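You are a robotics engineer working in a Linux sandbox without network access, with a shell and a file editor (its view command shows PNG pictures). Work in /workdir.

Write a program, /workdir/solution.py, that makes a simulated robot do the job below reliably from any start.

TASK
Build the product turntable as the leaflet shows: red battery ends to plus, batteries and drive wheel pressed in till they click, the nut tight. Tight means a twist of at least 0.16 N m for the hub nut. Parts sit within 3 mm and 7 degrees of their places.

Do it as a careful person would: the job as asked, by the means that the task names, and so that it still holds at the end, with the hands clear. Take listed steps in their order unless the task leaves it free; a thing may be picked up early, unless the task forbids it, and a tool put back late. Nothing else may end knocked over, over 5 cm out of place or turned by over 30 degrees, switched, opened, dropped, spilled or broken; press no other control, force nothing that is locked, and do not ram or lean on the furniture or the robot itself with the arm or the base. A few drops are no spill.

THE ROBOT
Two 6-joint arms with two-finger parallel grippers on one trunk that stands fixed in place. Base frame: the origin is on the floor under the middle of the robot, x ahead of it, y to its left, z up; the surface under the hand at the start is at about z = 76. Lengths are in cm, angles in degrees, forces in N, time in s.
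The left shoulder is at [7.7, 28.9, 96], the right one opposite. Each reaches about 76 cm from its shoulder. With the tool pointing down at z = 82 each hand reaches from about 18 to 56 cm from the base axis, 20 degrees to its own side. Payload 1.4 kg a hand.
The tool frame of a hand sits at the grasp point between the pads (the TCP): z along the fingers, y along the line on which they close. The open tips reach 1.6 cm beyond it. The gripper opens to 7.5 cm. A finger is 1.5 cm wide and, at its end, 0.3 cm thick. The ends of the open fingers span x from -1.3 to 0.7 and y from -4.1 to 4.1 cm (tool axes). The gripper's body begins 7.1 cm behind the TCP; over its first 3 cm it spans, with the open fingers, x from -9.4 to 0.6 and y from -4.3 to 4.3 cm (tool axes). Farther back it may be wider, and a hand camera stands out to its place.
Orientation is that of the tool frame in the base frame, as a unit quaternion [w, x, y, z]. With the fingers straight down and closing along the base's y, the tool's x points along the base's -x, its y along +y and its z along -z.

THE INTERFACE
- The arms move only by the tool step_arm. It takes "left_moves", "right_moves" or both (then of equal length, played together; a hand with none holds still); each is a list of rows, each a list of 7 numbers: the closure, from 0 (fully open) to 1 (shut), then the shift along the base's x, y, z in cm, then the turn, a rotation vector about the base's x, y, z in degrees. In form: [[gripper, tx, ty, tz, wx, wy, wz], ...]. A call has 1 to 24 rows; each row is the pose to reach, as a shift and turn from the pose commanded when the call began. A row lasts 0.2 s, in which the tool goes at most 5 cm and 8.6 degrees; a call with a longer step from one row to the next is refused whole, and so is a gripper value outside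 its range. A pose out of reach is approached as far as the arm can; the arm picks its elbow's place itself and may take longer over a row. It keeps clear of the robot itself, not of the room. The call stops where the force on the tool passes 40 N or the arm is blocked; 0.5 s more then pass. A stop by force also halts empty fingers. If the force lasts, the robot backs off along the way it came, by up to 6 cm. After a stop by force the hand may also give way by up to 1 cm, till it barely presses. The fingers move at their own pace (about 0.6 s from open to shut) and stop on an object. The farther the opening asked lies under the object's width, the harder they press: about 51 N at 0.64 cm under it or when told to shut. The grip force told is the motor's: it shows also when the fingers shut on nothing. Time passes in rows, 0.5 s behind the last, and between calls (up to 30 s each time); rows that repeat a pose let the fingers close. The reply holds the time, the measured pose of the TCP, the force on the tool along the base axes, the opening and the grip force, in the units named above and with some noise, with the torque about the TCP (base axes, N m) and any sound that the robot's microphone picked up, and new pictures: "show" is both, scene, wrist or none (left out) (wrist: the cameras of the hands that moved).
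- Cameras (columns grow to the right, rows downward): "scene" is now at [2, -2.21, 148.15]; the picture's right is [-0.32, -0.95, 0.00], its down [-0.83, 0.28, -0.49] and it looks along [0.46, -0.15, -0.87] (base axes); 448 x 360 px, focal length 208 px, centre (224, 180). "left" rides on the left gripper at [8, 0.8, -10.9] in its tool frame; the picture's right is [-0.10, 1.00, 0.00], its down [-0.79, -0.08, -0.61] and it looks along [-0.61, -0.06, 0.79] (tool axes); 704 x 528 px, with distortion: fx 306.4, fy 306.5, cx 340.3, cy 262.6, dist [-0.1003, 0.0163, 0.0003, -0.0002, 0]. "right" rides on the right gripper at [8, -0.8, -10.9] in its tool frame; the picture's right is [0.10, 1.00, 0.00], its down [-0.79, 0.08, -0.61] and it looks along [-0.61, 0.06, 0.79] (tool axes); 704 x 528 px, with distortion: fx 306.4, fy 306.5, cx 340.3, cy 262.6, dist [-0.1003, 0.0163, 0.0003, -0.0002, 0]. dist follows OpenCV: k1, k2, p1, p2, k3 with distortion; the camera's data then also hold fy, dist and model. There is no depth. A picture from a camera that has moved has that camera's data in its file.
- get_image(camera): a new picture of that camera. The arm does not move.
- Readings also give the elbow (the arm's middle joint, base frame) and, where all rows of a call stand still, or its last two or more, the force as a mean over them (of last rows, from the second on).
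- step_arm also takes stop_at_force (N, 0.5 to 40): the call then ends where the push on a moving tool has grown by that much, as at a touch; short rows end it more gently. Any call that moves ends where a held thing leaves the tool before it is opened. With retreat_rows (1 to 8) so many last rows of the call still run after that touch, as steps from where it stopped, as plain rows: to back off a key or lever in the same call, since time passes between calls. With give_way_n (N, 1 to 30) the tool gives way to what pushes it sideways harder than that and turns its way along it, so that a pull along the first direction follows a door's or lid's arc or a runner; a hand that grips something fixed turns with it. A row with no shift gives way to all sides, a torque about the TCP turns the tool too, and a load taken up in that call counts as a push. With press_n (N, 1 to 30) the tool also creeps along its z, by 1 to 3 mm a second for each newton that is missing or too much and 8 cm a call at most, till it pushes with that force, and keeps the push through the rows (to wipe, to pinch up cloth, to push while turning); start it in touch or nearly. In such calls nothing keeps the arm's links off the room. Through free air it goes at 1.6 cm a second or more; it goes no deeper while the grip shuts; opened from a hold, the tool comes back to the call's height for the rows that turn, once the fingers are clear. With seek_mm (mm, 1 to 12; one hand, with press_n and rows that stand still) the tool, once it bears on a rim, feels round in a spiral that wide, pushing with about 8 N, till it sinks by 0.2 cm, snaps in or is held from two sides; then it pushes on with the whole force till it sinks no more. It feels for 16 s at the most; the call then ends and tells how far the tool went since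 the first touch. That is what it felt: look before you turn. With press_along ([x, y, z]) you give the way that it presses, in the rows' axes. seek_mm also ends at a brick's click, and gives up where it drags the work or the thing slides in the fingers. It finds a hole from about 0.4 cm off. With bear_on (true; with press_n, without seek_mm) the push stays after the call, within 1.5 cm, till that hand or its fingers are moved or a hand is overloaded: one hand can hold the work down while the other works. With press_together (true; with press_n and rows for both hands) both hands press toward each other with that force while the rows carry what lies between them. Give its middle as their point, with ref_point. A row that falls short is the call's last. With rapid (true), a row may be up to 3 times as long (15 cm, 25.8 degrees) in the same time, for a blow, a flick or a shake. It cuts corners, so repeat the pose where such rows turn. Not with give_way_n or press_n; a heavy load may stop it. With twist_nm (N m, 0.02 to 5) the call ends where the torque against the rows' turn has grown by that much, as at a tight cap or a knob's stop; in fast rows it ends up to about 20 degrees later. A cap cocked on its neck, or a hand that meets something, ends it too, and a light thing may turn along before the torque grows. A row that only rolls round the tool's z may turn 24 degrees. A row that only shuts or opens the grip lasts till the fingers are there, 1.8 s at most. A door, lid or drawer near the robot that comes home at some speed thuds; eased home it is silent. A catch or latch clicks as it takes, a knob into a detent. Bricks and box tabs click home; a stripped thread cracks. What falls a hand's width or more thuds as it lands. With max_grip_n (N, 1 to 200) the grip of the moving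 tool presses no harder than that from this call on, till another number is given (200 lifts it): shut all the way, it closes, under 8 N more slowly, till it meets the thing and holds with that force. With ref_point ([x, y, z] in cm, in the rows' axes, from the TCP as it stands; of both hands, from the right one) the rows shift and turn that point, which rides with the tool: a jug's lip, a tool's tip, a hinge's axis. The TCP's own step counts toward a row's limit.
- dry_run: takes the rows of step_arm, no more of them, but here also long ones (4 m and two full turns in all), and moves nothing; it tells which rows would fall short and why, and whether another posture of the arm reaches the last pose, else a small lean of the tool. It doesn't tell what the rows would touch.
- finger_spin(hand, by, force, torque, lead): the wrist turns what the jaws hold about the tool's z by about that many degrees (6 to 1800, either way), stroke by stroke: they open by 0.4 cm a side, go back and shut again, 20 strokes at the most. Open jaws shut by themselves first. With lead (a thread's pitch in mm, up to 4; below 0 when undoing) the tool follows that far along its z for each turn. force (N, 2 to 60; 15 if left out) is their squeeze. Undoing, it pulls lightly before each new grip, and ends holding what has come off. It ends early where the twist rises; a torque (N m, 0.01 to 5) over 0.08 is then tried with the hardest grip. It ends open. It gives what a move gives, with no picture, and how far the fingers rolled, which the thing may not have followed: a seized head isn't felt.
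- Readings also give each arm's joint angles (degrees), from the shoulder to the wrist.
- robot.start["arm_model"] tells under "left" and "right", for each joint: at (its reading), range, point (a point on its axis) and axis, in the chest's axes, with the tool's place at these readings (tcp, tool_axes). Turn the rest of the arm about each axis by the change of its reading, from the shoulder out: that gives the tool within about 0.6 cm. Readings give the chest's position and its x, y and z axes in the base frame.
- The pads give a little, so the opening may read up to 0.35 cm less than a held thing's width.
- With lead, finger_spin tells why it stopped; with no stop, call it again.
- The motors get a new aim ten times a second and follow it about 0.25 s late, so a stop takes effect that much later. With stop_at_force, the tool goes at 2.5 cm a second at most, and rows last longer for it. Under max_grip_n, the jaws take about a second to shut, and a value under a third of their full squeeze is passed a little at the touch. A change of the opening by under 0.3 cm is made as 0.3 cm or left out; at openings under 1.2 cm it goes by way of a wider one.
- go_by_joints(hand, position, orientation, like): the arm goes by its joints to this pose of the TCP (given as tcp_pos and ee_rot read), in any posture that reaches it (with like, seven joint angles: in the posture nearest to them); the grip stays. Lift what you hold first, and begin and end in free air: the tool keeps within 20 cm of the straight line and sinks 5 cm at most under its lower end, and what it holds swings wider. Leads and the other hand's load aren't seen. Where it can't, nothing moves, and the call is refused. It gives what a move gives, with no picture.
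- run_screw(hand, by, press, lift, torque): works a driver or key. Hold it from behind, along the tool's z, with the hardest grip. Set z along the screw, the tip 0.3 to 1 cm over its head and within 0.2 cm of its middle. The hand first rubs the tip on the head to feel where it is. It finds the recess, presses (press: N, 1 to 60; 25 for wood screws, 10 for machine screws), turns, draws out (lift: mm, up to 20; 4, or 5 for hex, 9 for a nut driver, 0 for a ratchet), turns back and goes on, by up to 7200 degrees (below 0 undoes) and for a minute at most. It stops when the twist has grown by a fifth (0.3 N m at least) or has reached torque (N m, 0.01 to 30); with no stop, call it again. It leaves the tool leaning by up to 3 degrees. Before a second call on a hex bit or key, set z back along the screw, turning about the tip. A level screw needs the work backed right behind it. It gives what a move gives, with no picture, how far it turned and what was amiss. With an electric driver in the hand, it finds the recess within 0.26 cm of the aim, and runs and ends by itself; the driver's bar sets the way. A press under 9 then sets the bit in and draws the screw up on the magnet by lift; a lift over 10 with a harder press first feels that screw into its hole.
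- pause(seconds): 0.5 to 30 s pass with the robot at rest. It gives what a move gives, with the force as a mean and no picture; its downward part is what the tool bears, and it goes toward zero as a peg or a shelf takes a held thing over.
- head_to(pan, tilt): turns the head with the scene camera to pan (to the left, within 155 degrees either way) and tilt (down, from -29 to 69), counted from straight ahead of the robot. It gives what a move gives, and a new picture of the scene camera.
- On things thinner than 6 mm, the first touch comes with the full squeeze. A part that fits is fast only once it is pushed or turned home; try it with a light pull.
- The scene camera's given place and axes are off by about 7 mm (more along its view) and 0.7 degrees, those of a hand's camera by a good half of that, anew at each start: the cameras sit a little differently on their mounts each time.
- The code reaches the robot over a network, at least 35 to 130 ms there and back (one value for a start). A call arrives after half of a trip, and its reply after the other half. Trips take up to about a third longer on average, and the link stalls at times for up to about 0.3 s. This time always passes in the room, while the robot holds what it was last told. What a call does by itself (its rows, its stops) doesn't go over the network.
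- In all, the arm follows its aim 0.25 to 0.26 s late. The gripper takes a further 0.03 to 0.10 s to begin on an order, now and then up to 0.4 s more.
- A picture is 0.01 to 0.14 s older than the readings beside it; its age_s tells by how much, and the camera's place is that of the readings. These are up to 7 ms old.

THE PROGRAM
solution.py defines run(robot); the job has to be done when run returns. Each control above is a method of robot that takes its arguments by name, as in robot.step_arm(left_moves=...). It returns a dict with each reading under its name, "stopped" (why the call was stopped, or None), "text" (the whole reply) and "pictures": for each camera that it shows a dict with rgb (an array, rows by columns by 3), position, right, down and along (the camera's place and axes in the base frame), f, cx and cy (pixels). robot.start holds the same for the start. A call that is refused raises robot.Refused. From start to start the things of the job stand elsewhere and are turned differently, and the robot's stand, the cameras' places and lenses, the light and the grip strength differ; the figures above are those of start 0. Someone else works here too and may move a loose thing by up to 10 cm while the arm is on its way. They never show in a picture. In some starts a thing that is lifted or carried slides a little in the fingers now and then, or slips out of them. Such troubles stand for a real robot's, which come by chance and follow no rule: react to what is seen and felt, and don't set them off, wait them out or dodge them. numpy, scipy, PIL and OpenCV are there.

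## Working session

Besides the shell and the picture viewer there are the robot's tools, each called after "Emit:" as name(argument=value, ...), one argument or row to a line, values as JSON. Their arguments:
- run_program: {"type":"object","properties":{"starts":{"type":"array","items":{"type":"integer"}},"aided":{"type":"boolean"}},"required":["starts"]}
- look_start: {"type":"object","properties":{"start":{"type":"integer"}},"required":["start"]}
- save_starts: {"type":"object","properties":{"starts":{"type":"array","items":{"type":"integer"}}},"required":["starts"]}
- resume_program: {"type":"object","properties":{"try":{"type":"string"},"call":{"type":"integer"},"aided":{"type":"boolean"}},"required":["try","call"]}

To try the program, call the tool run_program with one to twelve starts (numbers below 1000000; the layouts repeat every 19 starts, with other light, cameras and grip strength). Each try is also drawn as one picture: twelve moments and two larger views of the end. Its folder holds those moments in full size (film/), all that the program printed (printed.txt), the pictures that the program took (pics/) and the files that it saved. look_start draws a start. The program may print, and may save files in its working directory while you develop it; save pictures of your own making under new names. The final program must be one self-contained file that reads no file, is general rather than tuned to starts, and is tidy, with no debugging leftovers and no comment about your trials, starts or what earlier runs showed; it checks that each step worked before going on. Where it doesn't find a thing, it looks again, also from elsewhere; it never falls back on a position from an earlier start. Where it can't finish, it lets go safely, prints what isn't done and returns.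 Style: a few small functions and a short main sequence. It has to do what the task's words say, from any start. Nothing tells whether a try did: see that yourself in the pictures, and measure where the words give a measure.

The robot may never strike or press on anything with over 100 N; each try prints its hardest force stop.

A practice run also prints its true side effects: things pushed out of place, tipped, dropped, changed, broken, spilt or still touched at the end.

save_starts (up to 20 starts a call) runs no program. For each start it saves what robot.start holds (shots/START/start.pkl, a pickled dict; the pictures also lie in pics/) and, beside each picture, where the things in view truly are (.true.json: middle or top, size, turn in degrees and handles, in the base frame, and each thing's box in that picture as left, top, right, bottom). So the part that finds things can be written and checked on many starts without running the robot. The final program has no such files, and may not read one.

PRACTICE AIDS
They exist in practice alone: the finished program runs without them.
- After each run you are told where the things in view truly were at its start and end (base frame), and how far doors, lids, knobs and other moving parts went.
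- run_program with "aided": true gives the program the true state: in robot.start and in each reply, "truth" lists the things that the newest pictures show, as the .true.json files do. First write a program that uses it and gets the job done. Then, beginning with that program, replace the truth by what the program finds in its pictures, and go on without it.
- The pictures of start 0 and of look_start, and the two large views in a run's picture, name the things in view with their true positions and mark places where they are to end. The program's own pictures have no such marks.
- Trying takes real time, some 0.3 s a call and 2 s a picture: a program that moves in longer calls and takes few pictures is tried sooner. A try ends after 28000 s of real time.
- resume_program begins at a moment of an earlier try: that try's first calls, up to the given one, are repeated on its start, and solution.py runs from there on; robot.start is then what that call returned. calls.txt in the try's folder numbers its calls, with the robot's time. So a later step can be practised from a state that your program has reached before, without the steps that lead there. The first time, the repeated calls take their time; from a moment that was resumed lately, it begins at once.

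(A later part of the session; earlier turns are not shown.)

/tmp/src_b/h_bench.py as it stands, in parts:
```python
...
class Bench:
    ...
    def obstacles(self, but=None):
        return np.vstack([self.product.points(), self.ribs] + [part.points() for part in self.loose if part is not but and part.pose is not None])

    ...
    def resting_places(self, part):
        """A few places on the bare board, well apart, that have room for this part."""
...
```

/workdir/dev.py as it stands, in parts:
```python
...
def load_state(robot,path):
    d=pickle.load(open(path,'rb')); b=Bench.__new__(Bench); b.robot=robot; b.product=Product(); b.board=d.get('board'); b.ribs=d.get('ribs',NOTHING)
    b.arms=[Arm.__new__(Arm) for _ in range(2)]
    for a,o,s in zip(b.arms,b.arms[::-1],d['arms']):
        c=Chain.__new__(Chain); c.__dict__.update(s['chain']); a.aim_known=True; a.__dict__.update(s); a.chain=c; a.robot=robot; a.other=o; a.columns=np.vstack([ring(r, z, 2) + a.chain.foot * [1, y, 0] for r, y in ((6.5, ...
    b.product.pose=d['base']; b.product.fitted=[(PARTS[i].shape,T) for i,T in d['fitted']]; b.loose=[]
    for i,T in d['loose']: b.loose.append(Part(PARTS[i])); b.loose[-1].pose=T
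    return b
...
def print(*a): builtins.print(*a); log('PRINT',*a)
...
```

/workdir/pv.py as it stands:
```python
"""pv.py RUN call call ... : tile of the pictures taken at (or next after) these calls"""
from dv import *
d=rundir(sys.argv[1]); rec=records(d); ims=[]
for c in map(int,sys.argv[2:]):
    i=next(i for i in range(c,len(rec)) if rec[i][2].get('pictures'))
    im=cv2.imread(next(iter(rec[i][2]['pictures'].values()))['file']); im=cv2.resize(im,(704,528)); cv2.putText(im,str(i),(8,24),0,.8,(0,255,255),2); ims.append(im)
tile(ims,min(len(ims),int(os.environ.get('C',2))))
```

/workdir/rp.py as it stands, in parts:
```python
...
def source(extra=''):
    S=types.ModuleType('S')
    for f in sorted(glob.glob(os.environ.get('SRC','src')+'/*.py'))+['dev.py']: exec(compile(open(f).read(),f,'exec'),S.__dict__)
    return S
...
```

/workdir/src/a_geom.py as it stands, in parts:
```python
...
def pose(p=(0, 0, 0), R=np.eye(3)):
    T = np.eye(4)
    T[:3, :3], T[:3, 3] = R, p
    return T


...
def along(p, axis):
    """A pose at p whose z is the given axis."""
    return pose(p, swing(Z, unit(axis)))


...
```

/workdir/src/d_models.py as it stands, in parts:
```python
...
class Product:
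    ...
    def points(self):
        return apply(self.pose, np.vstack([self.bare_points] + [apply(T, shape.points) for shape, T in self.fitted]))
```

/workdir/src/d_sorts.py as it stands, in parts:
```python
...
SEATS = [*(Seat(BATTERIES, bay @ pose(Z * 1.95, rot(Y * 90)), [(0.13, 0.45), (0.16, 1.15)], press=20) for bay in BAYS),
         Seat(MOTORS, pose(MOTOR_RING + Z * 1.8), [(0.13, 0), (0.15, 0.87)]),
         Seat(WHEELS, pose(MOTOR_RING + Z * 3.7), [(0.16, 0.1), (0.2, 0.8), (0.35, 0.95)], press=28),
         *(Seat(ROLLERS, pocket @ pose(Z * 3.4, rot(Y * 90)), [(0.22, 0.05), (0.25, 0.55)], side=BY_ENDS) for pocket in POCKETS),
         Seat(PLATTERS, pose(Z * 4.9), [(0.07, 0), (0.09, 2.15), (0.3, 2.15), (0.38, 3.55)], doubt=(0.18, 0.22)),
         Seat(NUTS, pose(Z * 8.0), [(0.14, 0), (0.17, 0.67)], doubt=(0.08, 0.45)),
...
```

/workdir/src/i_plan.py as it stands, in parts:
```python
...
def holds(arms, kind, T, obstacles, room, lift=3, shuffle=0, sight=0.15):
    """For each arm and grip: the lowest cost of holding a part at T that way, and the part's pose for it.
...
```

```bash
cd /workdir && cat src/h_bench.py src/k_nut.py
```

```text
# ---------------------------------------------------------------- knowing where things are

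# What a camera looks at, as an offset from a centre (mirrored for the right arm), and by how much it turns for it.
CLOSE_LOOKS = [((0, 0), 0), ((-2, 2), 55), ((-2, 2), -55)]
SURVEY = CLOSE_LOOKS + [((-9, 16), 0), ((5, 20), 0), ((15, 6), 0)]
WIDE_SURVEY = [((-12, 2), -30), ((-10, 20), 30), ((-4, 34), 0), ((12, 30), -30), ((6, 14), 30), ((20, 12), 0), ((18, -2), 30)]


class Bench:
    """The arms, the product, and the parts that still lie about."""

    def __init__(self, robot):
        self.robot, self.product, self.board, self.ribs = robot, Product(), None, NOTHING
        self.arms = left, right = Arm(robot, "left"), Arm(robot, "right")
        left.other, right.other = right, left
        self.loose = [Part(kind) for kind in PARTS]

    def obstacles(self, but=None):
        return np.vstack([self.product.points(), self.ribs] + [part.points() for part in self.loose if part is not but and part.pose is not None])

    def nearest_first(self, point):
        return sorted(self.arms, key=lambda arm: norm(arm.chain.foot - point))

    def look_at(self, arm, target, turn, distance, obstacles, floor):
        """A view of the target, from the arm's side or turned from there. None if the arm has no place to look from."""
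        wish = rot(Z * turn) @ unit((target - arm.chain.foot) * [1, 1, 0]) * 0.5 - Z
        cost, T = arm.vantage(target, wish, distance, obstacles, floor)
        if np.isfinite(cost):
            arm.other.park()
            with suppress(Trouble):
                arm.travel(T, OPEN)
            return arm.look()

    def look_around(self, arm, centre, looks):
        views = [self.look_at(arm, centre + [x, y * arm.sign, 1], turn, 27, NOTHING, FREE_AIR + 0.5) for (x, y), turn in looks]
        return [view for view in views if view]

    def leads(self):
        """Where to search for the base: at what the head's camera spots, and then all along the bench."""
        for pan in (0, 20, -20):
            for arm in self.arms:
                arm.park()
            view = View(self.robot.head_to(pan=pan, tilt=55)["pictures"]["scene"])
            yield from base_spots(view, self.product, np.array([46, 0, LEVEL]), 26)
        yield from (np.array([38, y, LEVEL]) for y in (0, 20, -20))

    def set_up(self):
        for centre in self.leads():
            try:
                return self.survey(centre)
            except Trouble as trouble:
                print(f"Looking again: {trouble}.")
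        raise Trouble("the base wasn't found")

    def survey(self, centre):
        """Calibrate both arms on the base, and find the parts and the bare board."""
        self.product.pose, all_views = None, []
        for arm in self.arms:
            arm.errors, arm.seen = np.zeros(9), []
        for arm in self.nearest_first(centre):
            views = self.look_around(arm, centre, SURVEY)
            calibrate(arm, views, self.product, centre)
            all_views += views
        views, centre = [view.arm.place_view(view) for view in all_views], self.product.pose[:3, 3]
        self.find_parts(views, self.loose, centre, 42, LEVEL)
        self.board, self.ribs = find_boards(views, centre)

    def find_parts(self, views, parts, centre, reach, level):
        """Give each of these parts the free place at which the views agree best that one of its kind lies."""
        seen = {}
        for part in parts:
            part.pose = None
        for part in parts:
            kind = part.kind
            if kind.name not in seen:
                seen[kind.name] = [s for view in views for s in sightings(view, kind, centre, reach, level)]
            free = [s for s in seen[kind.name] if not self.is_known(s) and (level > LEVEL or not self.on_base(s.T))]
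            support, T = max((agreed(s, free, kind.shape) for s in free), key=lambda entry: entry[0], default=(0, None))
            part.pose = T if support > 0.9 else None
            log('found', kind.name, round(support, 2), T is not None and T[:3, 3], T is not None and T[:3, 2])

    def on_base(self, T):
        return norm((T - self.product.pose)[:2, 3]) < 7.5

    def is_known(self, sighting):
        """Whether a sighting falls on a part whose place is known already."""
        known = [(part.pose, part.shape.radius - 1) for part in self.loose if part.pose is not None]
        known += [(self.product.pose @ T, 0) for _, T in self.product.fitted]
        return any(off_ray(sighting, T[:3, 3]) < max(1.4, radius) for T, radius in known)

    def see_base(self, view):
        """Update the base's pose from a view. Returns whether it shows."""
        T, quality = find_base(view, self.product, [self.product.pose], 1.5)
        if quality < 0.5:
            T, quality = search_base(view, self.product, self.product.pose[:3, 3], 16)
        log('base', round(quality, 2), None if T is None else gap(self.product.pose, T))
        if quality >= 0.5:
            self.product.pose = pose(T[:3, 3], swing(self.product.pose[:3, 2], T[:3, 2]) @ self.product.pose[:3, :3]) if self.product.covered() else T
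        return quality >= 0.5

    def locate_base(self):
        centre = self.product.pose[:3, 3]
        for look in SURVEY:
            for arm in self.nearest_first(centre):
                if any(self.see_base(view) for view in self.look_around(arm, centre, [look])):
                    return
        raise Trouble("the base wasn't found again")

    def inspect(self, part):
        """Look at a part closely from two sides. Returns whether it is there."""
        kind, target, views, seen = part.kind, part.pose[:3, 3], [], []
        level = min(target[2] - kind.shape.resting_height(part.pose[:3, 2]), LEVEL + (7.5 if self.on_base(part.pose) else 0.8))
        target = np.r_[target[:2], level + kind.shape.resting_height(part.pose[:3, 2])]
        for turn in RANDOM.uniform(-20, 20) + np.array([-45, 45, 0]):
            view = len(seen) < 2 and self.look_at(self.nearest_first(target)[0], target, turn, 17 + 0.8 * kind.shape.radius, self.obstacles(), target[2] + 2)
            if view:
                found = [s for s in sightings(view, kind, target, 5 + kind.shape.radius, level, 8) if off_ray(s, target) < 2.5]
                log('inspect', kind.name, [(s.T[:3, 3], s.T[:3, 2], round(s.quality, 2)) for s in found])
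                seen += sorted(found, key=lambda s: off_ray(s, target) / 5 - s.quality)[:1]
                views.append(view)
        T, quality = fused(seen, views, kind.shape) if seen else (None, 0)
        log('fused', T is not None and T[:3, 3], T is not None and T[:3, 2], round(quality, 2), tr(kind.name, near=target))
        if quality > 0.35:
            part.pose = T
        return quality > 0.35

    def locate(self, part):
        """Find a part's exact pose. If it isn't where it was, search around there, then all over the bench, then in the product."""
        if part.pose is not None and self.inspect(part):
            return
        base, top = self.product.pose[:3, 3], LEVEL + (4.9 if self.product.covered() else 1)
        last = base if part.pose is None else np.r_[part.pose[:2, 3], LEVEL]
        for centre, arms, looks, reach, level in ((last, 1, CLOSE_LOOKS, 18, LEVEL), (base, 2, WIDE_SURVEY, 48, LEVEL), (base, 2, CLOSE_LOOKS, 9, top)):
            views = [view for arm in self.nearest_first(centre)[:arms] for view in self.look_around(arm, centre, looks)]
            self.find_parts(views, [part], centre, reach, level)
            if part.pose is not None and self.inspect(part):
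                return
        part.pose = None
        raise Trouble(f"the {part.kind.name} wasn't found")

    def resting_places(self, part):
        """A few places on the bare board, well apart, that have room for this part."""
        (points, room), places = self.board, []
        room = np.minimum(room, cKDTree(self.obstacles(part)[:, :2]).query(points[:, :2])[0] - 1)
        score = np.where(room > norm(part.shape.profile, axis=1).max() + 0.7, np.minimum(room, 4.5) - 0.04 * norm(points[:, :2] - [35, 0], axis=1), -np.inf)
        while len(places) < 5 and np.isfinite(score.max(initial=-np.inf)):
            places.append(points[score.argmax()])
            score[norm(points - places[-1], axis=1) < 7] = -np.inf
        return places

    def add(self, part, T):
        self.loose.remove(part)
        self.product.fitted.append((part.shape, T))

    def take_back(self, kind):
        """The one part of this kind, counted as loose again if it was the last to be fitted."""
        if self.product.fitted[-1][0] is kind.shape:
            self.loose.append(Part(kind))
            self.loose[-1].pose = self.product.pose @ self.product.fitted.pop()[1]
        return next(part for part in self.loose if part.kind is kind)

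    def shows_seated(self, view, shape, T):
        if not view or not self.see_base(view):
            return False
        seen, quality = refit(view, shape.among(solids_at(inv(T), self.product.solids)), self.product.pose @ T, 0.4, [0.15, 0.15, 0.15, 2, 2, 2])
        miss = gap(self.product.pose @ T, seen)
        log('confirm', round(quality, 2), (inv(self.product.pose) @ seen - T)[:3, 3], miss[3:], [rel_truth(k.name) for k in PARTS if k.shape is shape][0])
        off = off_ray(Sighting(seen, quality, view), apply(self.product.pose, T[:3, 3]))
        return quality > (0.3 if shape.shiny else 0.6) and off < 0.3 and norm(miss[3:5]) < 6

    def confirm(self, arm, part, T):
        """Add a part to the product if it is seen at the pose T in the base, from where the hand is or from two other sides."""
        self.add(part, T)
        target = apply(self.product.pose, T[:3, 3])
        for turn in (None, -50, 50):
            view = arm.look() if turn is None else self.look_at(arm, target, turn, 20, self.obstacles(), FREE_AIR - 2)
            if self.shows_seated(view, part.shape, T):
                return True
        self.product.fitted.pop()
        self.loose.append(part)
        return False


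# ---------------------------------------------------------------- tightening the nut

NUT_LOOSE, NUT_HOME, NUT_PITCH = 8.0, 7.28, 0.125
TURNING_GRIPS = grips(UPRIGHT, 2.95, 0.25, (0, 8, 16, 24, 32))
TURNING_OPENING, TIGHT = 5.5, 0.18


def longest_stroke(bench):
    """The arm and the tool's poses in the nut's axes, 10 degrees apart and clockwise, for the best stroke round the hub."""
    strokes, hub, obstacles = [], bench.product.pose @ pose(Z * NUT_LOOSE), bench.obstacles()
    obstacles = obstacles[norm(obstacles - hub[:3, 3], axis=1) > 1.8]
    for arm in bench.arms:
        for grip in TURNING_GRIPS:
            circle = np.array([turned(Z * -turn) @ grip.T for turn in range(0, 360, 10)])
            costs = arm.costs(hub @ circle, obstacles, LEVEL, grip.width, TURNING_OPENING, 2)
            for first in range(36):
                run = np.roll(costs, -first)[:19]
                run = run[:np.cumprod(run < 4).sum()]
                if len(run) > 3:
                    strokes.append((len(run) / (1 + run.mean()), arm, np.roll(circle, -first, 0)[:len(run)]))
    if not strokes:
        raise Trouble("no arm can turn the hub nut")
    return max(strokes, key=lambda stroke: stroke[0])[1:]


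def twist(arm, hub):
    """The torque that the hand feels about the hub's axis."""
    return (arm.moment + np.cross((arm.pose - hub)[:3, 3] / 100, arm.force)) @ hub[:3, 2]


class Wrench:
    """Turns the nut stroke by stroke, and keeps count of the turns and of the twists felt while the nut ran free."""

    def __init__(self, bench):
        self.bench, self.turns, self.free = bench, 0, {}

    def nut(self):
        return pose(Z * max(NUT_HOME, NUT_LOOSE - self.turns * NUT_PITCH))

    def stroke(self, arm, hub, poses):
        """Turn the gripped nut through one stroke. Returns True as soon as it has twisted back twice running."""
        stride, firm = 3 if self.turns < 4.5 else 1, 0
        for first in range(1, len(poses), stride):
            steps, free = poses[first:first + stride], self.free.setdefault((arm.side, (first - 1) // 3), [])
            arm.glide(moved(hub, -Z * (0.45 if self.turns < 1.5 else 0.1)) @ steps, pace=2)
            self.turns += len(steps) / 36
            log('tw', round(self.turns, 2), round(twist(arm, hub), 2), len(free) and round(np.median(free), 2), arm.force)
            if free and twist(arm, hub) > np.median(free) + TIGHT:
                firm += 1
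            else:
                firm = 0
                free.append(twist(arm, hub))
            if firm == 2:
                print(f"The hub nut twists back with {twist(arm, hub) - np.median(free):.2f} N m more than it did running free, after {self.turns:.1f} turns.")
                return True
        return False

    def turn_till_tight(self):
        bench, product, tight = self.bench, self.bench.product, False
        arm, poses = longest_stroke(bench)
        log('stroke', arm.side, len(poses), round(angle(poses[0][:3, 2], -Z)))
        arm.other.park()
        arm.travel(product.pose @ pose(Z * (NUT_LOOSE + 3.5)) @ poses[0], TURNING_OPENING)
        while not tight:
            if self.turns > 9:
                raise Trouble("the hub nut doesn't get tight")
            if not bench.see_base(arm.look()):
                raise Trouble("the base isn't where it was")
            hub = product.pose @ self.nut()
            arm.straight(hub @ poses[0])
            arm.settle(hub @ poses[0], 0.15)
            arm.set_opening(0, max_grip_n=38)
            if not 2.4 < arm.width < 3.2:
                raise Trouble("the hub nut isn't between the fingers")
            tight = self.stroke(arm, hub, poses)
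            log('turns %.2f' % self.turns, arm.width, tr('hub nut', 'turntable base'))
            arm.relax()
            arm.set_opening(TURNING_OPENING)
            arm.glide([backed(arm.pose, 3)] if tight else moved(hub, Z) @ poses[::-1], pace=3)
        return arm
```

```bash
cd /workdir && grep -n "" runs/052_start169/log.txt | sed -n 1,200p | grep -E "found|plan|PRINT|STATE|fused" | cut -c1-220; ls -d runs/*start{17,36,55,74,93,112,131,150} 2>/dev/null; for d in runs/*start{93,112,131,150}; do grep -H -E "plan drive" $d/log.txt | cut -c1-200; done; sed -n '/def costs/,/^    def [a-z_]*(/p' src/f_arm.py
```

```text
3:[27] found platter 3.17 [ 45.98 -27.63  78.31] [ 0. -0.  1.]
4:[27] found plinth 3.99 [ 66.4  -12.83  79.16] [ 0.01 -0.02  1.  ]
5:[27] found drive wheel 3.19 [48.99 17.35 77.3 ] [-0.01  0.01  1.  ]
6:[27] found battery 3.77 [37.7   6.3  77.16] [-0.96 -0.26 -0.04]
7:[27] found battery 3.56 [58.46 19.72 77.24] [ 0.29 -0.93  0.23]
8:[27] found roller 3.99 [57.19 10.25 78.4 ] [-0.93  0.36  0.02]
9:[27] found roller 3.74 [40.47 15.52 77.81] [-0.98  0.22  0.03]
10:[27] found roller 3.55 [47.69 15.38 77.7 ] [-0.74  0.67  0.  ]
11:[27] found motor 3.07 [44.73 15.98 78.09] [0.05 0.01 1.  ]
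12:[27] found hub nut 2.94 [39.   -0.13 77.48] [-0.01 -0.05  1.  ]
13:[27] STATE 0 call 27 cpu 87 wall 504
17:[31] fused [37.62  6.25 77.32] [-0.97 -0.11 -0.22] 0.82 [([36.9, 6.5, 77.2], -173.0, 14)]
18:[31] plan battery to 0 right grip 21 take 0.0 end 9.3 total 9.3 direct 9.3 [53.92 -5.96 78.67] [-0.01 -1.    0.  ]
52:[74] PRINT Trying again: the right arm doesn't get to its aim.
62:[91] fused [37.47  6.1  77.19] [-0.97 -0.11 -0.23] 0.86 [([36.7, 6.3, 77.2], -173.0, 13)]
63:[91] plan battery to 0 right grip 21 take 1.8 end 9.9 total 11.7 direct 11.7 [53.44 -6.19 78.75] [-0.01 -1.   -0.  ]
93:[124] STATE 1 call 124 cpu 133 wall 857
97:[129] fused [58.5  19.55 77.29] [ 0.27 -0.93  0.25] 0.81 [([57.7, 19.8, 77.3], -73.0, 15)]
98:[129] plan battery to 0 left grip 51 take 2.4 end 5.2 total 7.5 direct 7.5 [48.11 -6.14 78.8 ] [-0.01 -1.   -0.  ]
158:[194] STATE 2 call 194 cpu 142 wall 999
162:[199] fused [44.68 16.21 77.86] [ 0.02 -0.01  1.  ] 0.62 [([44.0, 16.3, 78.4], -90.0, 0)]
163:[199] plan motor to 0 right grip 0 take 2.1 end 8.4 total 10.5 direct 10.5 [ 50.74 -13.4   78.64] [0. 0. 1.]
188:[231] STATE 3 call 231 cpu 153 wall 1076
192:[236] fused [48.81 17.32 77.39] [0. 0. 1.] 0.87 [([48.2, 17.5, 77.3], 2.0, 0)]
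193:[236] PRINT Trying again: no arm can take the drive wheel to its place.
198:[244] fused [48.8  17.29 77.4 ] [0.01 0.   1.  ] 0.89 [([48.2, 17.5, 77.3], 2.0, 0)]
199:[244] PRINT Trying again: no arm can take the drive wheel to its place.
runs/030_start36
runs/036_start93
runs/037_start112
runs/046_start131
runs/036_start93/log.txt:[152] plan drive wheel to 5 left grip 4 take 0.1 end 0.1 total 6.3 direct inf [43.28  1.81 77.35] [0. 0. 1.]
runs/036_start93/log.txt:[177] plan drive wheel to 0 right grip 4 take 0.1 end 0.1 total 0.1 direct 0.1 [ 51.5  -13.11  80.48] [-0.  0.  1.]
runs/037_start112/log.txt:[145] plan drive wheel to 4 left grip 1 take 1.1 end 1.4 total 8.6 direct inf [ 41.91 -15.25  77.35] [0. 0. 1.]
runs/037_start112/log.txt:[170] plan drive wheel to 0 right grip 4 take 0.1 end 0.1 total 0.1 direct 0.1 [ 51.14 -13.35  80.43] [-0. -0.  1.]
runs/046_start131/log.txt:[152] plan drive wheel to 4 left grip 1 take 1.0 end 1.3 total 8.4 direct inf [ 41.9  -15.32  77.35] [0. 0. 1.]
runs/046_start131/log.txt:[176] plan drive wheel to 0 right grip 4 take 0.1 end 0.1 total 0.1 direct 0.1 [ 51.18 -13.38  80.48] [-0.   -0.01  1.  ]
    def costs(self, poses, obstacles, floor, width, opening, lift=0, least_room=4):
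        """How awkward each pose is for this arm: leaning, near a joint's limit, or close to things. Infinite where it can't be taken."""
        lean = angle(poses[:, :3, 2], -Z)
        room = self.chain.room(self.joints(np.array([poses, moved(poses, Z * lift), moved(poses, -poses[:, :3, 2] * min(lift, 3))]))).min(0)
        cost = np.where((lean < 64) & (room > least_room), (lean / 30) ** 2 + (np.maximum(14 - room, 0) / 8) ** 2, np.inf)
        usable = np.flatnonzero(np.isfinite(cost))
        if len(usable):
            R, p = poses[usable, :3, :3], poses[usable, :3, 3]
            corners = gripper_corners(opening)
            x, _, z = np.moveaxis(R @ corners.T + p[:, :, None], 1, 0)
            tips, body = z[:, corners[:, 2] > 0].min(1) - floor + 0.25, (z[:, corners[:, 2] < 0].min(1) - LEVEL - 0.3) * 0.4
            clearance = np.minimum(np.minimum(tips, body), np.maximum(x - PLATFORM_FRONT, z - PLATFORM_TOP).min(1))
            for points, span in ((obstacles, opening), (self.columns, OPEN)):
                near = points[norm(points - p.mean(0), axis=1) < 19 + norm(p - p.mean(0), axis=1).max()]
                local = ((near - p[:, None]) @ R).astype(np.float32)
                clearance = np.minimum(gripper_distance(local, width, span).min(1, initial=9), clearance)
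            cost[usable] += np.where(clearance > -0.15, (np.maximum(0.55 - clearance, 0) / 0.2) ** 2, np.inf)
        return cost

    def vantage(self, target, wish, distance, obstacles, floor):grep: runs/*start150/log.txt: No such file or directory
```

```bash
cd /workdir && C=2 python3 pv.py 052_start169 250 252 && cat src/c_gripper.py src/f_arm.py
```

```text
# ---------------------------------------------------------------- the gripper

DOWN = np.diag([-1.0, 1.0, -1.0])
TIP, TIP_HALF, OPEN = 1.85, 0.76, 7.5
# A finger's outline as its camera sees it, in tool axes, with y counted from the finger's inner face.
FINGER_OUTSIDE = np.array([[0.68, 0.045, 1.6], [0.68, 0.26, 1.6], [0.72, 0.36, 0.9], [0.71, 0.52, 0], [0.7, 0.61, -0.5], [0.73, 0.73, -1.2],
                           [0.73, 1.16, -2.2], [0.73, 1.58, -3.2]])
FINGER_INSIDE = np.array([[-0.81, 0.045, 1.6], [-1.44, 0.045, 1], [-2.27, 0.065, 0], [-3.34, 0.145, -1.2], [-4.43, 0.215, -2.4]])
FINGER_ROOT = np.array([[-0.81, 0.2, 1.6], [0.73, 2.4, -5.4], [0.73, 0, -5.4], [-9, 0, -5.4], [-9, 2, -5.4]])
HAND_BLOCKS = np.array([[[-9.5, -4.8, -22], [1.5, 4.8, -5.6]], [[0, -2.2, -14], [10.2, 2.2, -10.7]]])


def closure_for(width):
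    return float(np.clip(1 - width / OPEN, 0, 1))


def finger_points(points, width, side):
    return (points + Y * width / 2) * [1, side, 1]


def block_corners(block):
    return np.array(np.meshgrid(*block.T)).reshape(3, -1).T


def finger_edges(width):
    found = []
    for side in (1, -1):
        outside, inside = (finger_points(p, width, side) for p in (FINGER_OUTSIDE, FINGER_INSIDE))
        found.append(line_edge(*outside[:2], -Z, DARK, 0.05))
        found += [line_edge(a, b, -side * Y, DARK) for a, b in zip(outside[1:], outside[2:])]
        found += [line_edge(a, b, side * Y, DARK) for a, b in zip(inside, inside[1:])]
    return np.vstack(found)


def finger_solids(width):
    return [box(*span, side * (width / 2 - 0.03), side * (width / 2 + 0.5), -3, tip) for side in (1, -1) for *span, tip in ((-0.85, 0.75, 1.65), (-2.4, -0.85, 0.8))]


def gripper_corners(width):
    finger = np.vstack([[[x, y, TIP] for x in (TIP_HALF, -TIP_HALF) for y in (0, 0.25)], FINGER_OUTSIDE[-1:], FINGER_ROOT[1:]])
    return np.vstack([finger_points(finger, width, side) for side in (1, -1)] + [block_corners(b) for b in HAND_BLOCKS])


def gripper_distance(points, width, opening):
    """About how far points in tool axes lie outside the hand while it closes from the opening to the width."""
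    x, y, up = points[..., 0], abs(points[..., 1]), TIP - points[..., 2]
    outer = opening / 2 + np.interp(up, [0, 2.8, 7], [0.2, 0.66, 2.4])
    outside = np.stack([np.maximum(width / 2 - y, y - outer), np.maximum(x - TIP_HALF, -0.74 * (x + TIP_HALF + 0.92 * up)), np.maximum(-up, up - 9)])
    distance = norm(np.maximum(outside, 0), axis=0) + np.minimum(outside.max(0), 0)
    for low, high in HAND_BLOCKS:
        distance = np.minimum(distance, np.maximum(low - points, points - high).max(-1) - 0.5)
    return distance


# ---------------------------------------------------------------- moving an arm

# A joint's command has to lead it by so many times the way that it is to go, and by so many degrees at the most.
DRAG, FRICTION = np.array([0.7, 2.5, 0.7, 0.8, 2, 0.9]), np.array([0.22, 0.85, 0.55, 0.45, 0.42, 0.33])
STIFFNESS = np.array([1.4, 1.4, 1.4, 0.18, 0.2, 0.18])  # N m for each degree of lead
HELD_UP = 0.8  # a tool that stays so many cm short of its aim has met something
FREE_AIR = LEVEL + 11
PLATFORM_FRONT, PLATFORM_TOP = 17.6, 86.6  # what the arms stand on
NOTHING = np.zeros((0, 3))
LEANS = sorted(range(-50, 51), key=abs)


class Trouble(Exception):
    """A step did not work."""


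class Arm:
    """One arm. Its poses are true ones: what the motors read, corrected by the arm's calibration."""

    def __init__(self, robot, side):
        self.robot, self.side, self.chain = robot, side, Chain(robot.start, side)
        self.sign = 1 if side == "left" else -1
        self.errors, self.gains = np.zeros(9), np.ones(3)
        self.closure, self.load, self.other, self.seen, self.heard, self.aim_known = 0.0, NOTHING, None, [], "", True
        self.columns = np.vstack([ring(r, z, 2) + self.chain.foot * [1, y, 0] for r, y in ((6.5, 1), (9, -1)) for z in range(86, 112, 2)]
                                 + [[PLATFORM_FRONT - 0.5, y, PLATFORM_TOP - 0.5] for y in range(-45, 46, 2)])
        self.note(robot.start)
        self.aim = self.chain.inverse(self.read)
        self.mount = inv(self.read) @ View(robot.start["pictures"][side]).T

    def note(self, reply):
        w, *xyz = reply[self.side + "_ee_rot"]
        self.read = pose(reply[self.side + "_tcp_pos"], Rotation.from_quat([*xyz, w]).as_matrix())
        self.force, self.moment, self.width = (np.array(reply[self.side + name]) for name in ("_ft_force", "_moment", "_width"))
        self.reply = reply

    def true(self, q, errors=None):
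        errors = self.errors if errors is None else errors
        return moved(self.chain.forward(q + errors[:6]), errors[6:])

    def joints(self, T):
        return self.chain.inverse(moved(T, -self.errors[6:])) - self.errors[:6]

    @property
    def q(self):
        return self.chain.inverse(self.read)

    @property
    def pose(self):
        return self.true(self.q)

    def step(self, path, **options):
        """One call that leads the command through these joint angles."""
        start, poses = self.chain.forward(self.aim), [self.chain.forward(q) for q in path]
        rows = [[self.closure, *(T - start)[:3, 3].tolist(), *rotvec(T @ inv(start)).tolist()] for T in poses]
        try:
            reply = self.robot.step_arm(**{self.side + "_moves": rows}, **options)
        except self.robot.Refused as refusal:
            raise Trouble(f"a move of the {self.side} arm was refused: {refusal}") from None
        self.note(reply)
        self.aim, self.heard = path[-1], self.heard + str(reply.get("heard") or "")
        if reply["stopped"] or "out of reach" in reply["text"]:
            for arm in (self, self.other):
                arm.note(reply)
                arm.aim, arm.aim_known = arm.q, False
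            raise Trouble(f"the {self.side} arm didn't finish a move: {reply['stopped'] or 'out of reach'}")

    def renew_aim(self):
        """A move that is cut short leaves the command somewhere near the tool. Put it where the tool is."""
        aim, (position, orientation, like) = self.q, (self.reply[self.side + name] for name in ("_tcp_pos", "_ee_rot", "_joint angles"))
        with suppress(self.robot.Refused):
            self.note(self.robot.go_by_joints(hand=self.side, position=position, orientation=orientation, like=like))
            self.aim, self.aim_known = aim, True

    def follow(self, stops, pace):
        """Lead the command through these joint angles at no more than pace cm a row."""
        path = [self.aim]
        for q in stops:
            count = 1
            while True:
                part = np.linspace(path[-1], q, count + 1)
                poses = [self.chain.forward(p) for p in part]
                size = max(max(norm(g[:3]) / pace, norm(g[3:]) / 8) for g in map(gap, poses, poses[1:]))
                if size <= 1:
                    break
                count = max(count + 1, int(count * size))
            path += list(part[1:])
        for first in range(1, len(path), 24):
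            self.step(path[first:first + 24])

    def within_limits(self, T):
        """Joint angles that bring the tool to T, leaning as little as the joints' limits allow."""
        across = unit(np.cross(Z, T[:3, 3] - self.chain.foot))
        q = self.joints(np.array([pose(T[:3, 3], rot(across * lean) @ T[:3, :3]) for lean in LEANS]))
        pitches = np.minimum(q - self.chain.limits[:, 0], self.chain.limits[:, 1] - q)[:, 1:4].min(1)
        return q[np.minimum(pitches, 3).argmax()].clip(*(self.chain.limits + [3, -3]).T)

    def glide(self, poses, pace=0.7, lead=0):
        """Go through these poses, each joint's command leading by its friction. In touch, the soft arm presses
        with 3 to 10 N for each cm that a pose lies beyond it."""
        q, goals, path = self.q, [self.within_limits(T) for T in poses], []
        slack = self.aim - lead - q
        slack = np.where(slack * (goals[0] - q) > 0, slack.clip(-FRICTION, FRICTION), 0) * 0.6
        for goal in goals:
            slack, q = np.clip(slack + DRAG * (goal - q), -FRICTION, FRICTION), goal
            path.append(q + slack + lead)
        self.follow(path, pace)

    def straight(self, goal):
        """Go to a pose along a straight line."""
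        start = self.pose
        step = gap(start, goal)
        self.glide([nudged(start, step * share) for share in np.linspace(0, 1, 2 + int(norm(step[:3]) / 0.6))[1:]])

    def settle(self, T, tolerance):
        """Come to rest at T. The joints stick, so it takes a few goes."""
        lead = np.zeros(6)
        for attempt in range(7):
            miss = (self.pose - T)[:3, 3]
            if norm(miss * [1, 1, 0.5]) < tolerance * (1 + attempt / 5) and norm(gap(self.pose, T)[3:]) < 1.5:
                break
            if attempt > 3 and norm(miss) > HELD_UP:
                raise Trouble(f"the {self.side} arm doesn't get to its aim")
            lead += (attempt > 1) * 0.3 * (self.within_limits(T) - self.q).clip(-FRICTION, FRICTION)
            self.glide([T], lead=lead)
        log('settled', attempt, (self.pose - T)[:3, 3])

    def sink(self, goal, height, lowest):
        """Go down toward a goal from a height over it until the tool is held up."""
        while height > lowest and (self.pose - goal)[2, 3] - height < HELD_UP:
            height -= 0.5
            self.glide([moved(goal, Z * height)])
            log('sink', round(height, 2), (self.pose - goal)[:3, 3], self.force)

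    def press_till_click(self, point, most):
        """Press straight down at a point of the load, harder and harder."""
        q, held = self.within_limits(moved(self.pose, -Z * 0.3)), apply(inv(self.pose), point)
        levers = np.array([apply(self.true(q) - self.true(q + step), held)[2] for step in np.eye(6)]) / np.radians(100)
        for force in range(8, most + 1, 4):
            if "snap" not in self.heard:
                self.follow([q + force * levers / STIFFNESS + FRICTION * np.tanh(levers / 0.03)], 0.7)
                log('press', force, self.force, self.moment, gap(self.true(q), self.pose), self.heard)
        self.relax()
        return "snap" in self.heard

    def relax(self):
        self.follow([self.q], 0.7)

    def set_opening(self, width, **options):
        self.closure = closure_for(width)
        self.step([self.aim] * 2, **options)

    def lift_needed(self, T):
        return max(0, FREE_AIR - apply(T, np.vstack([gripper_corners(self.width), self.load]))[:, 2].min())

    def cleared(self, T):
        """T raised into the free air and moved off the arm's own column."""
        out = unit((T[:3, 3] - self.chain.foot) * [1, 1, 0])
        return moved(T, Z * self.lift_needed(T) + out * max(0, 9 - ((apply(T, gripper_corners(OPEN)) - self.chain.foot) @ out).min()))

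    def travel(self, goal, opening=None):
        """Go to a pose by way of the free air above the work."""
        start = self.pose
        rise, fall = ([moved(T, Z * z) for z in np.linspace(0, self.lift_needed(T), 1 + int(np.ceil(self.lift_needed(T) / 2.5)))] for T in (start, goal))
        across = [self.true(q) for q in np.linspace(self.within_limits(rise[-1]), self.within_limits(fall[-1]), 2 + int(norm(gap(start, goal)) / 25))]
        if len(rise) > 1 and (not self.aim_known or (opening or 0) > self.width + 1):
            self.glide(rise[1:], pace=3)
            rise = []
        if not self.aim_known:
            self.renew_aim()
        self.closure = self.closure if opening is None else closure_for(opening)
        self.glide(rise[1:] + [self.cleared(T) for T in across[1:-1]] + fall[::-1], pace=3)

    def park(self):
        goal = pose([26, 45 * self.sign, 98], DOWN)
        if norm((self.pose - goal)[:3, 3]) > 4:
            self.travel(goal)

    def look(self):
        view = View(self.robot.get_image(camera=self.side)["pictures"][self.side], self.gains)
        view.arm, view.q, view.width = self, self.q, self.width
        return self.place_view(view)

    def place_view(self, view):
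        """Give a view of this hand's camera its calibrated pose, and mask the gripper in it."""
        tool = self.true(view.q)
        view.T, view.hidden[:] = tool @ self.mount, 0
        for side in (1, -1):
            for piece in ([FINGER_OUTSIDE[:6], FINGER_INSIDE[:4]], [FINGER_OUTSIDE[5:], FINGER_INSIDE[3:], FINGER_ROOT[1:]]):
                view.hide(apply(tool, finger_points(np.vstack(piece), view.width, side)))
        view.hide(apply(tool, block_corners(np.array([[-9.5, -6, -9], [1, 6, -5.4]]))))
        return view

    def costs(self, poses, obstacles, floor, width, opening, lift=0, least_room=4):
        """How awkward each pose is for this arm: leaning, near a joint's limit, or close to things. Infinite where it can't be taken."""
        lean = angle(poses[:, :3, 2], -Z)
        room = self.chain.room(self.joints(np.array([poses, moved(poses, Z * lift), moved(poses, -poses[:, :3, 2] * min(lift, 3))]))).min(0)
        cost = np.where((lean < 64) & (room > least_room), (lean / 30) ** 2 + (np.maximum(14 - room, 0) / 8) ** 2, np.inf)
        usable = np.flatnonzero(np.isfinite(cost))
        if len(usable):
            R, p = poses[usable, :3, :3], poses[usable, :3, 3]
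            corners = gripper_corners(opening)
            x, _, z = np.moveaxis(R @ corners.T + p[:, :, None], 1, 0)
            tips, body = z[:, corners[:, 2] > 0].min(1) - floor + 0.25, (z[:, corners[:, 2] < 0].min(1) - LEVEL - 0.3) * 0.4
            clearance = np.minimum(np.minimum(tips, body), np.maximum(x - PLATFORM_FRONT, z - PLATFORM_TOP).min(1))
            for points, span in ((obstacles, opening), (self.columns, OPEN)):
                near = points[norm(points - p.mean(0), axis=1) < 19 + norm(p - p.mean(0), axis=1).max()]
                local = ((near - p[:, None]) @ R).astype(np.float32)
                clearance = np.minimum(gripper_distance(local, width, span).min(1, initial=9), clearance)
            cost[usable] += np.where(clearance > -0.15, (np.maximum(0.55 - clearance, 0) / 0.2) ** 2, np.inf)
        return cost

    def vantage(self, target, wish, distance, obstacles, floor):
        """The cost and pose of the best place from which the camera sees a target over the fingertips, looking about along wish."""
        turns = np.array([rot(Z * yaw) @ rot(Y * pitch) @ DOWN for yaw in range(-180, 180, 12) for pitch in (12, 0, -10, -20, -30, -40)])
        sight, reaches = turns @ unit([-0.36, 0, 1]), np.array([1, 1.2, 1.45, 1.75, 2.1])
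        poses = np.array([pose(target - s * distance * r - R @ self.mount[:3, 3], R) for r in reaches for R, s in zip(turns, sight)])
        cost = self.costs(poses, obstacles + Z * 1.5, floor, OPEN, OPEN) + np.add.outer(8 * (reaches - 1), (angle(sight, wish) / 15) ** 2).ravel()
        return cost.min(), poses[cost.argmin()]
```

View /workdir/v/a.png

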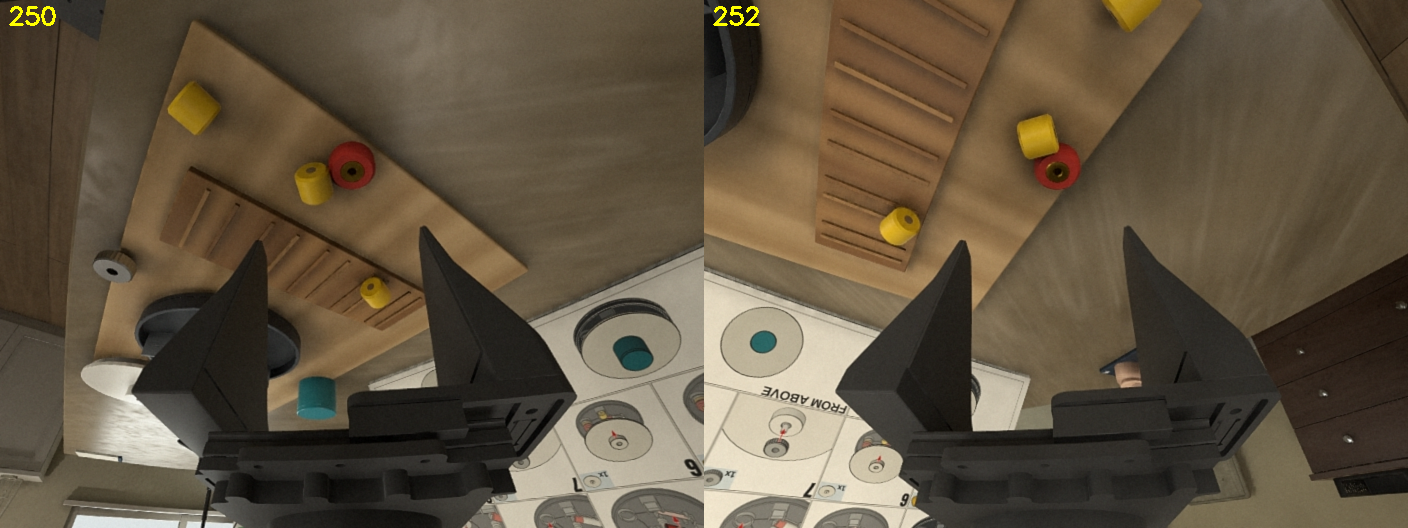

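```bash
cd /workdir && cat dv.py dev.py | head -150; cat resume_ex.py | head -5
```

```text
"""dev vision helpers"""
from rp import *
def view_of(S,o,side,gains=1.0): return S.View(with_rgb(o)['pictures'][side],gains)
def draw(S,view,T,edges,sc=4,half=60,centre=None,col=(255,0,255),im=None):
    uv,n,seen=S.in_picture(view,T,edges); c=np.rint(view.project(T[:3,3]) if centre is None else centre).astype(int)
    if im is None:
        M=np.array([[sc,0,-(c[0]-half)*sc],[0,sc,-(c[1]-half)*sc]],float)
        im=cv2.warpAffine(view.rgb[...,::-1].copy(),M,(int(2*half*sc),)*2,flags=cv2.INTER_CUBIC)
    for p,s in zip(uv,seen):
        if s: cv2.circle(im,tuple(np.rint((p-c+half)*sc).astype(int)),1,col,-1)
    return im
def tile(ims,cols,out='v/a.png'):
    ims=list(ims)
    while len(ims)%cols: ims.append(ims[0]*0)
    cv2.imwrite(out,np.vstack([np.hstack(ims[i:i+cols]) for i in range(0,len(ims),cols)]))
def run_views(S,d,state):
    """calibrated hand views of a recorded run"""
    rec=records(d); b=S.load_state(None,state); views=[]; truth=None
    for i,(k,a,o) in enumerate(rec):
        if 'left_tcp_pos' in o:
            for arm in b.arms: arm.note(o)
        if k=='get_image' and a['camera']!='scene':
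            arm=b.arms[a['camera']=='right']; v=view_of(S,o,arm.side,arm.gains)
            v.q,v.width,v.arm,v.gains=arm.q,arm.width,arm,arm.gains; arm.place_view(v); v.i=i; v.tool=arm.pose; v.truth=o.get('truth',[]); views.append(v)
    return b,views
def truth_of(v,name): return [np.array(t['centre']) for t in v.truth if t['name']==name]


# ================================================================ development only
import pickle, time, builtins, os
np.set_printoptions(suppress=True,precision=2,linewidth=200)
REPLAY=os.environ.get('REPLAY')
LOG=None if REPLAY else open('log.txt','w')
SPY=[]
def log(*a): builtins.print(f'[{SPY[0].n if SPY else 0}]',*a,file=LOG,flush=True)
TRUTH={}
def _strip(o):
    o=dict(o)
    if o.get('pictures'): o['pictures']={k:{a:b for a,b in p.items() if a!='rgb'} for k,p in o['pictures'].items()}
    return o
QUIET=('time_s','left joints','right joints','stops so far','left_','right_','chest','head pan','picture','Picture','truth')
class Halt(BaseException): pass
class Spy:
    def __init__(s,r):
        s.r=r; s.n=0; s.start=r.start; s.Refused=r.Refused; s.take(r.start); SPY[:]=[s]
        s.f=None if REPLAY else open('calls.pkl','wb')
        s.save('start',{},r.start)
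    def save(s,k,a,o):
        if s.f: pickle.dump((k,a,_strip(o)),s.f); s.f.flush()
    def take(s,o):
        if o.get('truth'):
            for n in {t['name'] for t in o['truth']}: TRUTH[n]=[t for t in o['truth'] if t['name']==n]
    def __getattr__(s,k):
        def f(**a):
            if not REPLAY and (os.path.exists('/workdir/STOP') or os.path.exists('STOP')): raise Halt()
            try: o=getattr(s.r,k)(**a)
            except s.Refused as e:
                s.save(k,a,{'refused':str(e)}); log('REFUSED',k,e); raise
            s.n+=1; s.take(o); s.save(k,a,o)
            extra=[l for l in o.get('text','').split('\n') if l.strip() and not l.startswith(QUIET)]
            if (o.get('stopped') or extra) and k!='get_image': log('>>',k,o.get('stopped'),' / '.join(extra)[:400])
            return o
        return f
_look=Arm.look
def look(self):
    v=_look(self); v.n=self.robot.n; v.side=self.side; v.gains=self.gains; REPLAY and VIEWS.append(v); return v
Arm.look=look
VIEWS=[]

def save_state(b,tag):
    arms=[{k:v for k,v in a.__dict__.items() if k not in('robot','other','reply')} for a in b.arms]
    names={id(k.shape):i for i,k in enumerate(PARTS)}
    for a in arms: a['chain']=a['chain'].__dict__
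    if not REPLAY: pickle.dump(dict(arms=arms,board=b.board,ribs=b.ribs,base=b.product.pose,fitted=[(names[id(s)],T) for s,T in b.product.fitted],loose=[(names[id(p.shape)],p.pose) for p in b.loose]),open(f'state_{tag}.pkl','wb'))
    log('STATE',tag,'call',b.robot.n,'cpu %.0f'%time.process_time(),'wall %.0f'%(time.time()-T0))
T0=time.time()
def load_state(robot,path):
    d=pickle.load(open(path,'rb')); b=Bench.__new__(Bench); b.robot=robot; b.product=Product(); b.board=d.get('board'); b.ribs=d.get('ribs',NOTHING)
    b.arms=[Arm.__new__(Arm) for _ in range(2)]
    for a,o,s in zip(b.arms,b.arms[::-1],d['arms']):
        c=Chain.__new__(Chain); c.__dict__.update(s['chain']); a.aim_known=True; a.__dict__.update(s); a.chain=c; a.robot=robot; a.other=o; a.columns=np.vstack([ring(r, z, 2) + a.chain.foot * [1, y, 0] for r, y in ((6.5, 1), (9, -1)) for z in range(86, 112, 2)]+ [[PLATFORM_FRONT - 0.5, y, PLATFORM_TOP - 0.5] for y in range(-45, 46, 2)])
    b.product.pose=d['base']; b.product.fitted=[(PARTS[i].shape,T) for i,T in d['fitted']]; b.loose=[]
    for i,T in d['loose']: b.loose.append(Part(PARTS[i])); b.loose[-1].pose=T
    return b
def rel_truth(name):
    if 'turntable base' not in TRUTH: return ''
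    B=TRUTH['turntable base'][0]; R=rot(Z*B['yaw'])
    return [(R.T@(np.array(t['centre'])-B['centre'])+Z*3.9,t.get('tilt'))+((round((t['yaw']-B['yaw'])%180),) if name=='roller' and t.get('yaw') is not None else ()) for t in TRUTH.get(name,[]) if norm(np.array(t['centre'])[:2]-B['centre'][:2])<9]
def tr(*names,near=None): return [(t['centre'],t['yaw'],t['tilt']) for n in names for t in TRUTH.get(n,[]) if near is None or norm(t['centre']-near)<4]
def print(*a): builtins.print(*a); log('PRINT',*a)
_fit_next,_tighten,_run=fit_next,tighten,run
def fit_next(bench,seat):
    save_state(bench,len(bench.product.fitted)); return _fit_next(bench,seat)
def tighten(bench,seat):
    save_state(bench,'nut'); return _tighten(bench,seat)
def run(robot):
    try: _run(Spy(robot))
    except Halt: log('HALTED')
    except Exception:
        import traceback; log(traceback.format_exc()); raise
def resume_state(robot, run, tag, call):
    import re
    d='/workdir/runs/'+run; b=load_state(robot,f'{d}/state_{tag}.pkl')
    first=int(re.findall(rf'STATE {tag} call (\d+)',open(d+'/log.txt').read())[0]); rec=[]
    with open(d+'/calls.pkl','rb') as f:
```

```bash
cd /workdir && cat > t70.py <<'E'
from dv import *
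S=source(); Z=S.Z
b=S.load_state(None,'runs/052_start169/state_3.pkl')
w=[p for p in b.loose if p.kind is S.WHEELS][0]
for p in b.loose: print(p.kind.name,p.pose[:3,3],p.pose[:3,2])
w.pose=S.along(np.array([48.81,17.32,77.39]),Z)
print('take',S.holds(b.arms,w.kind,w.pose,b.obstacles(w),S.ROOM).costs)
print('take, room .6',S.holds(b.arms,w.kind,w.pose,b.obstacles(w),.6).costs)
print('take no obst',S.holds(b.arms,w.kind,w.pose,S.NOTHING,S.ROOM).costs)
print('take ribs only',S.holds(b.arms,w.kind,w.pose,b.ribs,S.ROOM).costs)
for p in b.loose:
    if p is not w: print('only',p.kind.name,S.holds(b.arms,w.kind,w.pose,p.points(),S.ROOM).costs)
seat=S.SEATS[3]
f=S.holds(b.arms,w.kind,b.product.pose@seat.T,b.obstacles(w),S.LEAST_ROOM,seat.funnel[-1][1]+1.1,0,1); print('fit',f.costs)
print(b.resting_places(w))
for r in [p for p in b.loose if p.kind is S.ROLLERS]: print(r.pose[:3,3], S.holds(b.arms,r.kind,r.pose,b.obstacles(r),S.ROOM).costs)
E
python3 t70.py; sed -n '/^WHEEL/,+3p;/^ROLLER/,+3p' src/d_models.py
```

```text
platter [ 45.98 -27.63  78.31] [ 0. -0.  1.]
plinth [ 66.4  -12.83  79.16] [ 0.01 -0.02  1.  ]
drive wheel [48.99 17.35 77.3 ] [-0.01  0.01  1.  ]
roller [57.19 10.25 78.4 ] [-0.93  0.36  0.02]
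roller [40.47 15.52 77.81] [-0.98  0.22  0.03]
roller [47.69 15.38 77.7 ] [-0.74  0.67  0.  ]
hub nut [39.   -0.13 77.48] [-0.01 -0.05  1.  ]
take [1.99 1.05 0.43 0.13 0.06 0.13 0.35 0.7  1.42  inf  inf  inf  inf  inf  inf  inf  inf  inf]
take, room .6 [1.99 1.05 0.43 0.13 0.06 0.13 0.35 0.7  1.42  inf  inf  inf  inf  inf  inf  inf  inf  inf]
take no obst [1.99 1.05 0.43 0.13 0.06 0.13 0.35 0.7  1.2   inf  inf  inf  inf  inf  inf  inf  inf  inf]
take ribs only [1.99 1.05 0.43 0.13 0.06 0.13 0.35 0.7  1.2   inf  inf  inf  inf  inf  inf  inf  inf  inf]
only platter [1.99 1.05 0.43 0.13 0.06 0.13 0.35 0.7  1.2   inf  inf  inf  inf  inf  inf  inf  inf  inf]
only plinth [1.99 1.05 0.43 0.13 0.06 0.13 0.35 0.7  1.2   inf  inf  inf  inf  inf  inf  inf  inf  inf]
only roller [1.99 1.05 0.43 0.13 0.06 0.13 0.35 0.7  1.2   inf  inf  inf  inf  inf  inf  inf  inf  inf]
only roller [1.99 1.05 0.43 0.13 0.06 0.13 0.35 0.7  1.2   inf  inf  inf  inf  inf  inf  inf  inf  inf]
only roller [1.99 1.05 0.43 0.13 0.06 0.13 0.35 0.7  1.42  inf  inf  inf  inf  inf  inf  inf  inf  inf]
only hub nut [1.99 1.05 0.43 0.13 0.06 0.13 0.35 0.7  1.2   inf  inf  inf  inf  inf  inf  inf  inf  inf]
fit [ inf  inf  inf  inf  inf  inf  inf  inf  inf 6.06 2.72 0.77 0.11 0.06 0.13 0.35 0.71 1.21]
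[array([ 58.8 , -18.74,  76.8 ]), array([ 60.  , -25.94,  76.8 ]), array([62.4 , -0.74, 76.8 ]), array([ 58.8 , -33.14,  76.8 ]), array([52.8 , 16.06, 76.8 ])]
[57.19 10.25 78.4 ] [  inf   inf   inf   inf   inf   inf   inf   inf   inf   inf   inf   inf   inf   inf  5.27  3.5   2.97  1.55   inf   inf   inf   inf   inf   inf   inf   inf   inf   inf   inf   inf   inf   inf   inf
   inf   inf   inf   inf 15.89 10.98 15.47 14.15   inf   inf   inf  9.97   inf]
[40.47 15.52 77.81] [ 0.02  0.01  0.    0.01  0.02   inf   inf   inf   inf   inf   inf   inf   inf 17.7   4.81  3.39  2.67  1.35  0.63  0.5   0.83   inf   inf  2.14  1.39  1.71  2.02  1.28  3.75   inf   inf   inf   inf
   inf   inf   inf 17.63  5.08  4.7   3.19  1.88  5.28  2.32  1.37  1.59  1.75]
[47.69 15.38 77.7 ] [ 0.15  0.41  1.96  0.27  0.04   inf   inf   inf   inf   inf   inf   inf   inf   inf   inf   inf 15.14 14.68 13.83   inf   inf   inf   inf  2.13  2.81  3.31  2.03  2.67   inf   inf   inf   inf   inf
   inf   inf   inf   inf   inf   inf 16.15 14.81 13.91   inf 13.7  14.74   inf]
WHEEL = Shape("red", (0, -0.55, "brass"), (0.65, -0.55, "red"), (1.08, -0.55, "red"), (1.35, -0.28, "red"), (1.35, 0.28, "red"),
              (1.08, 0.55, "red"), (0.65, 0.55, "brass"), (0, 0.55))
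ROLLER = Shape("yellow", (0, -0.9, "dot"), (0.3, -0.9, "yellow"), (0.88, -0.9, "yellow"), (1, -0.78, "yellow"), (1, 0.78, "yellow"),
ROLLER = Shape("yellow", (0, -0.9, "dot"), (0.3, -0.9, "yellow"), (0.88, -0.9, "yellow"), (1, -0.78, "yellow"), (1, 0.78, "yellow"),
               (0.88, 0.9, "yellow"), (0.3, 0.9, "dot"), (0, 0.9))
               (0.88, 0.9, "yellow"), (0.3, 0.9, "dot"), (0, 0.9))
PLATTER = Shape("white", (0, -1.45, "unseen"), (4.6, -1.45, "unseen"), (4.6, -0.43, "unseen"), (8.5, -0.43, "white"), (8.5, -0.03, "white"),
                (2.2, -0.03, "plain"), (2.2, 1.45, "plain"), (1.2, 1.45, "unseen"), (0.8, 1.45, "white"), (0.63, 1.45, "hole"), (0, 1.45))
```

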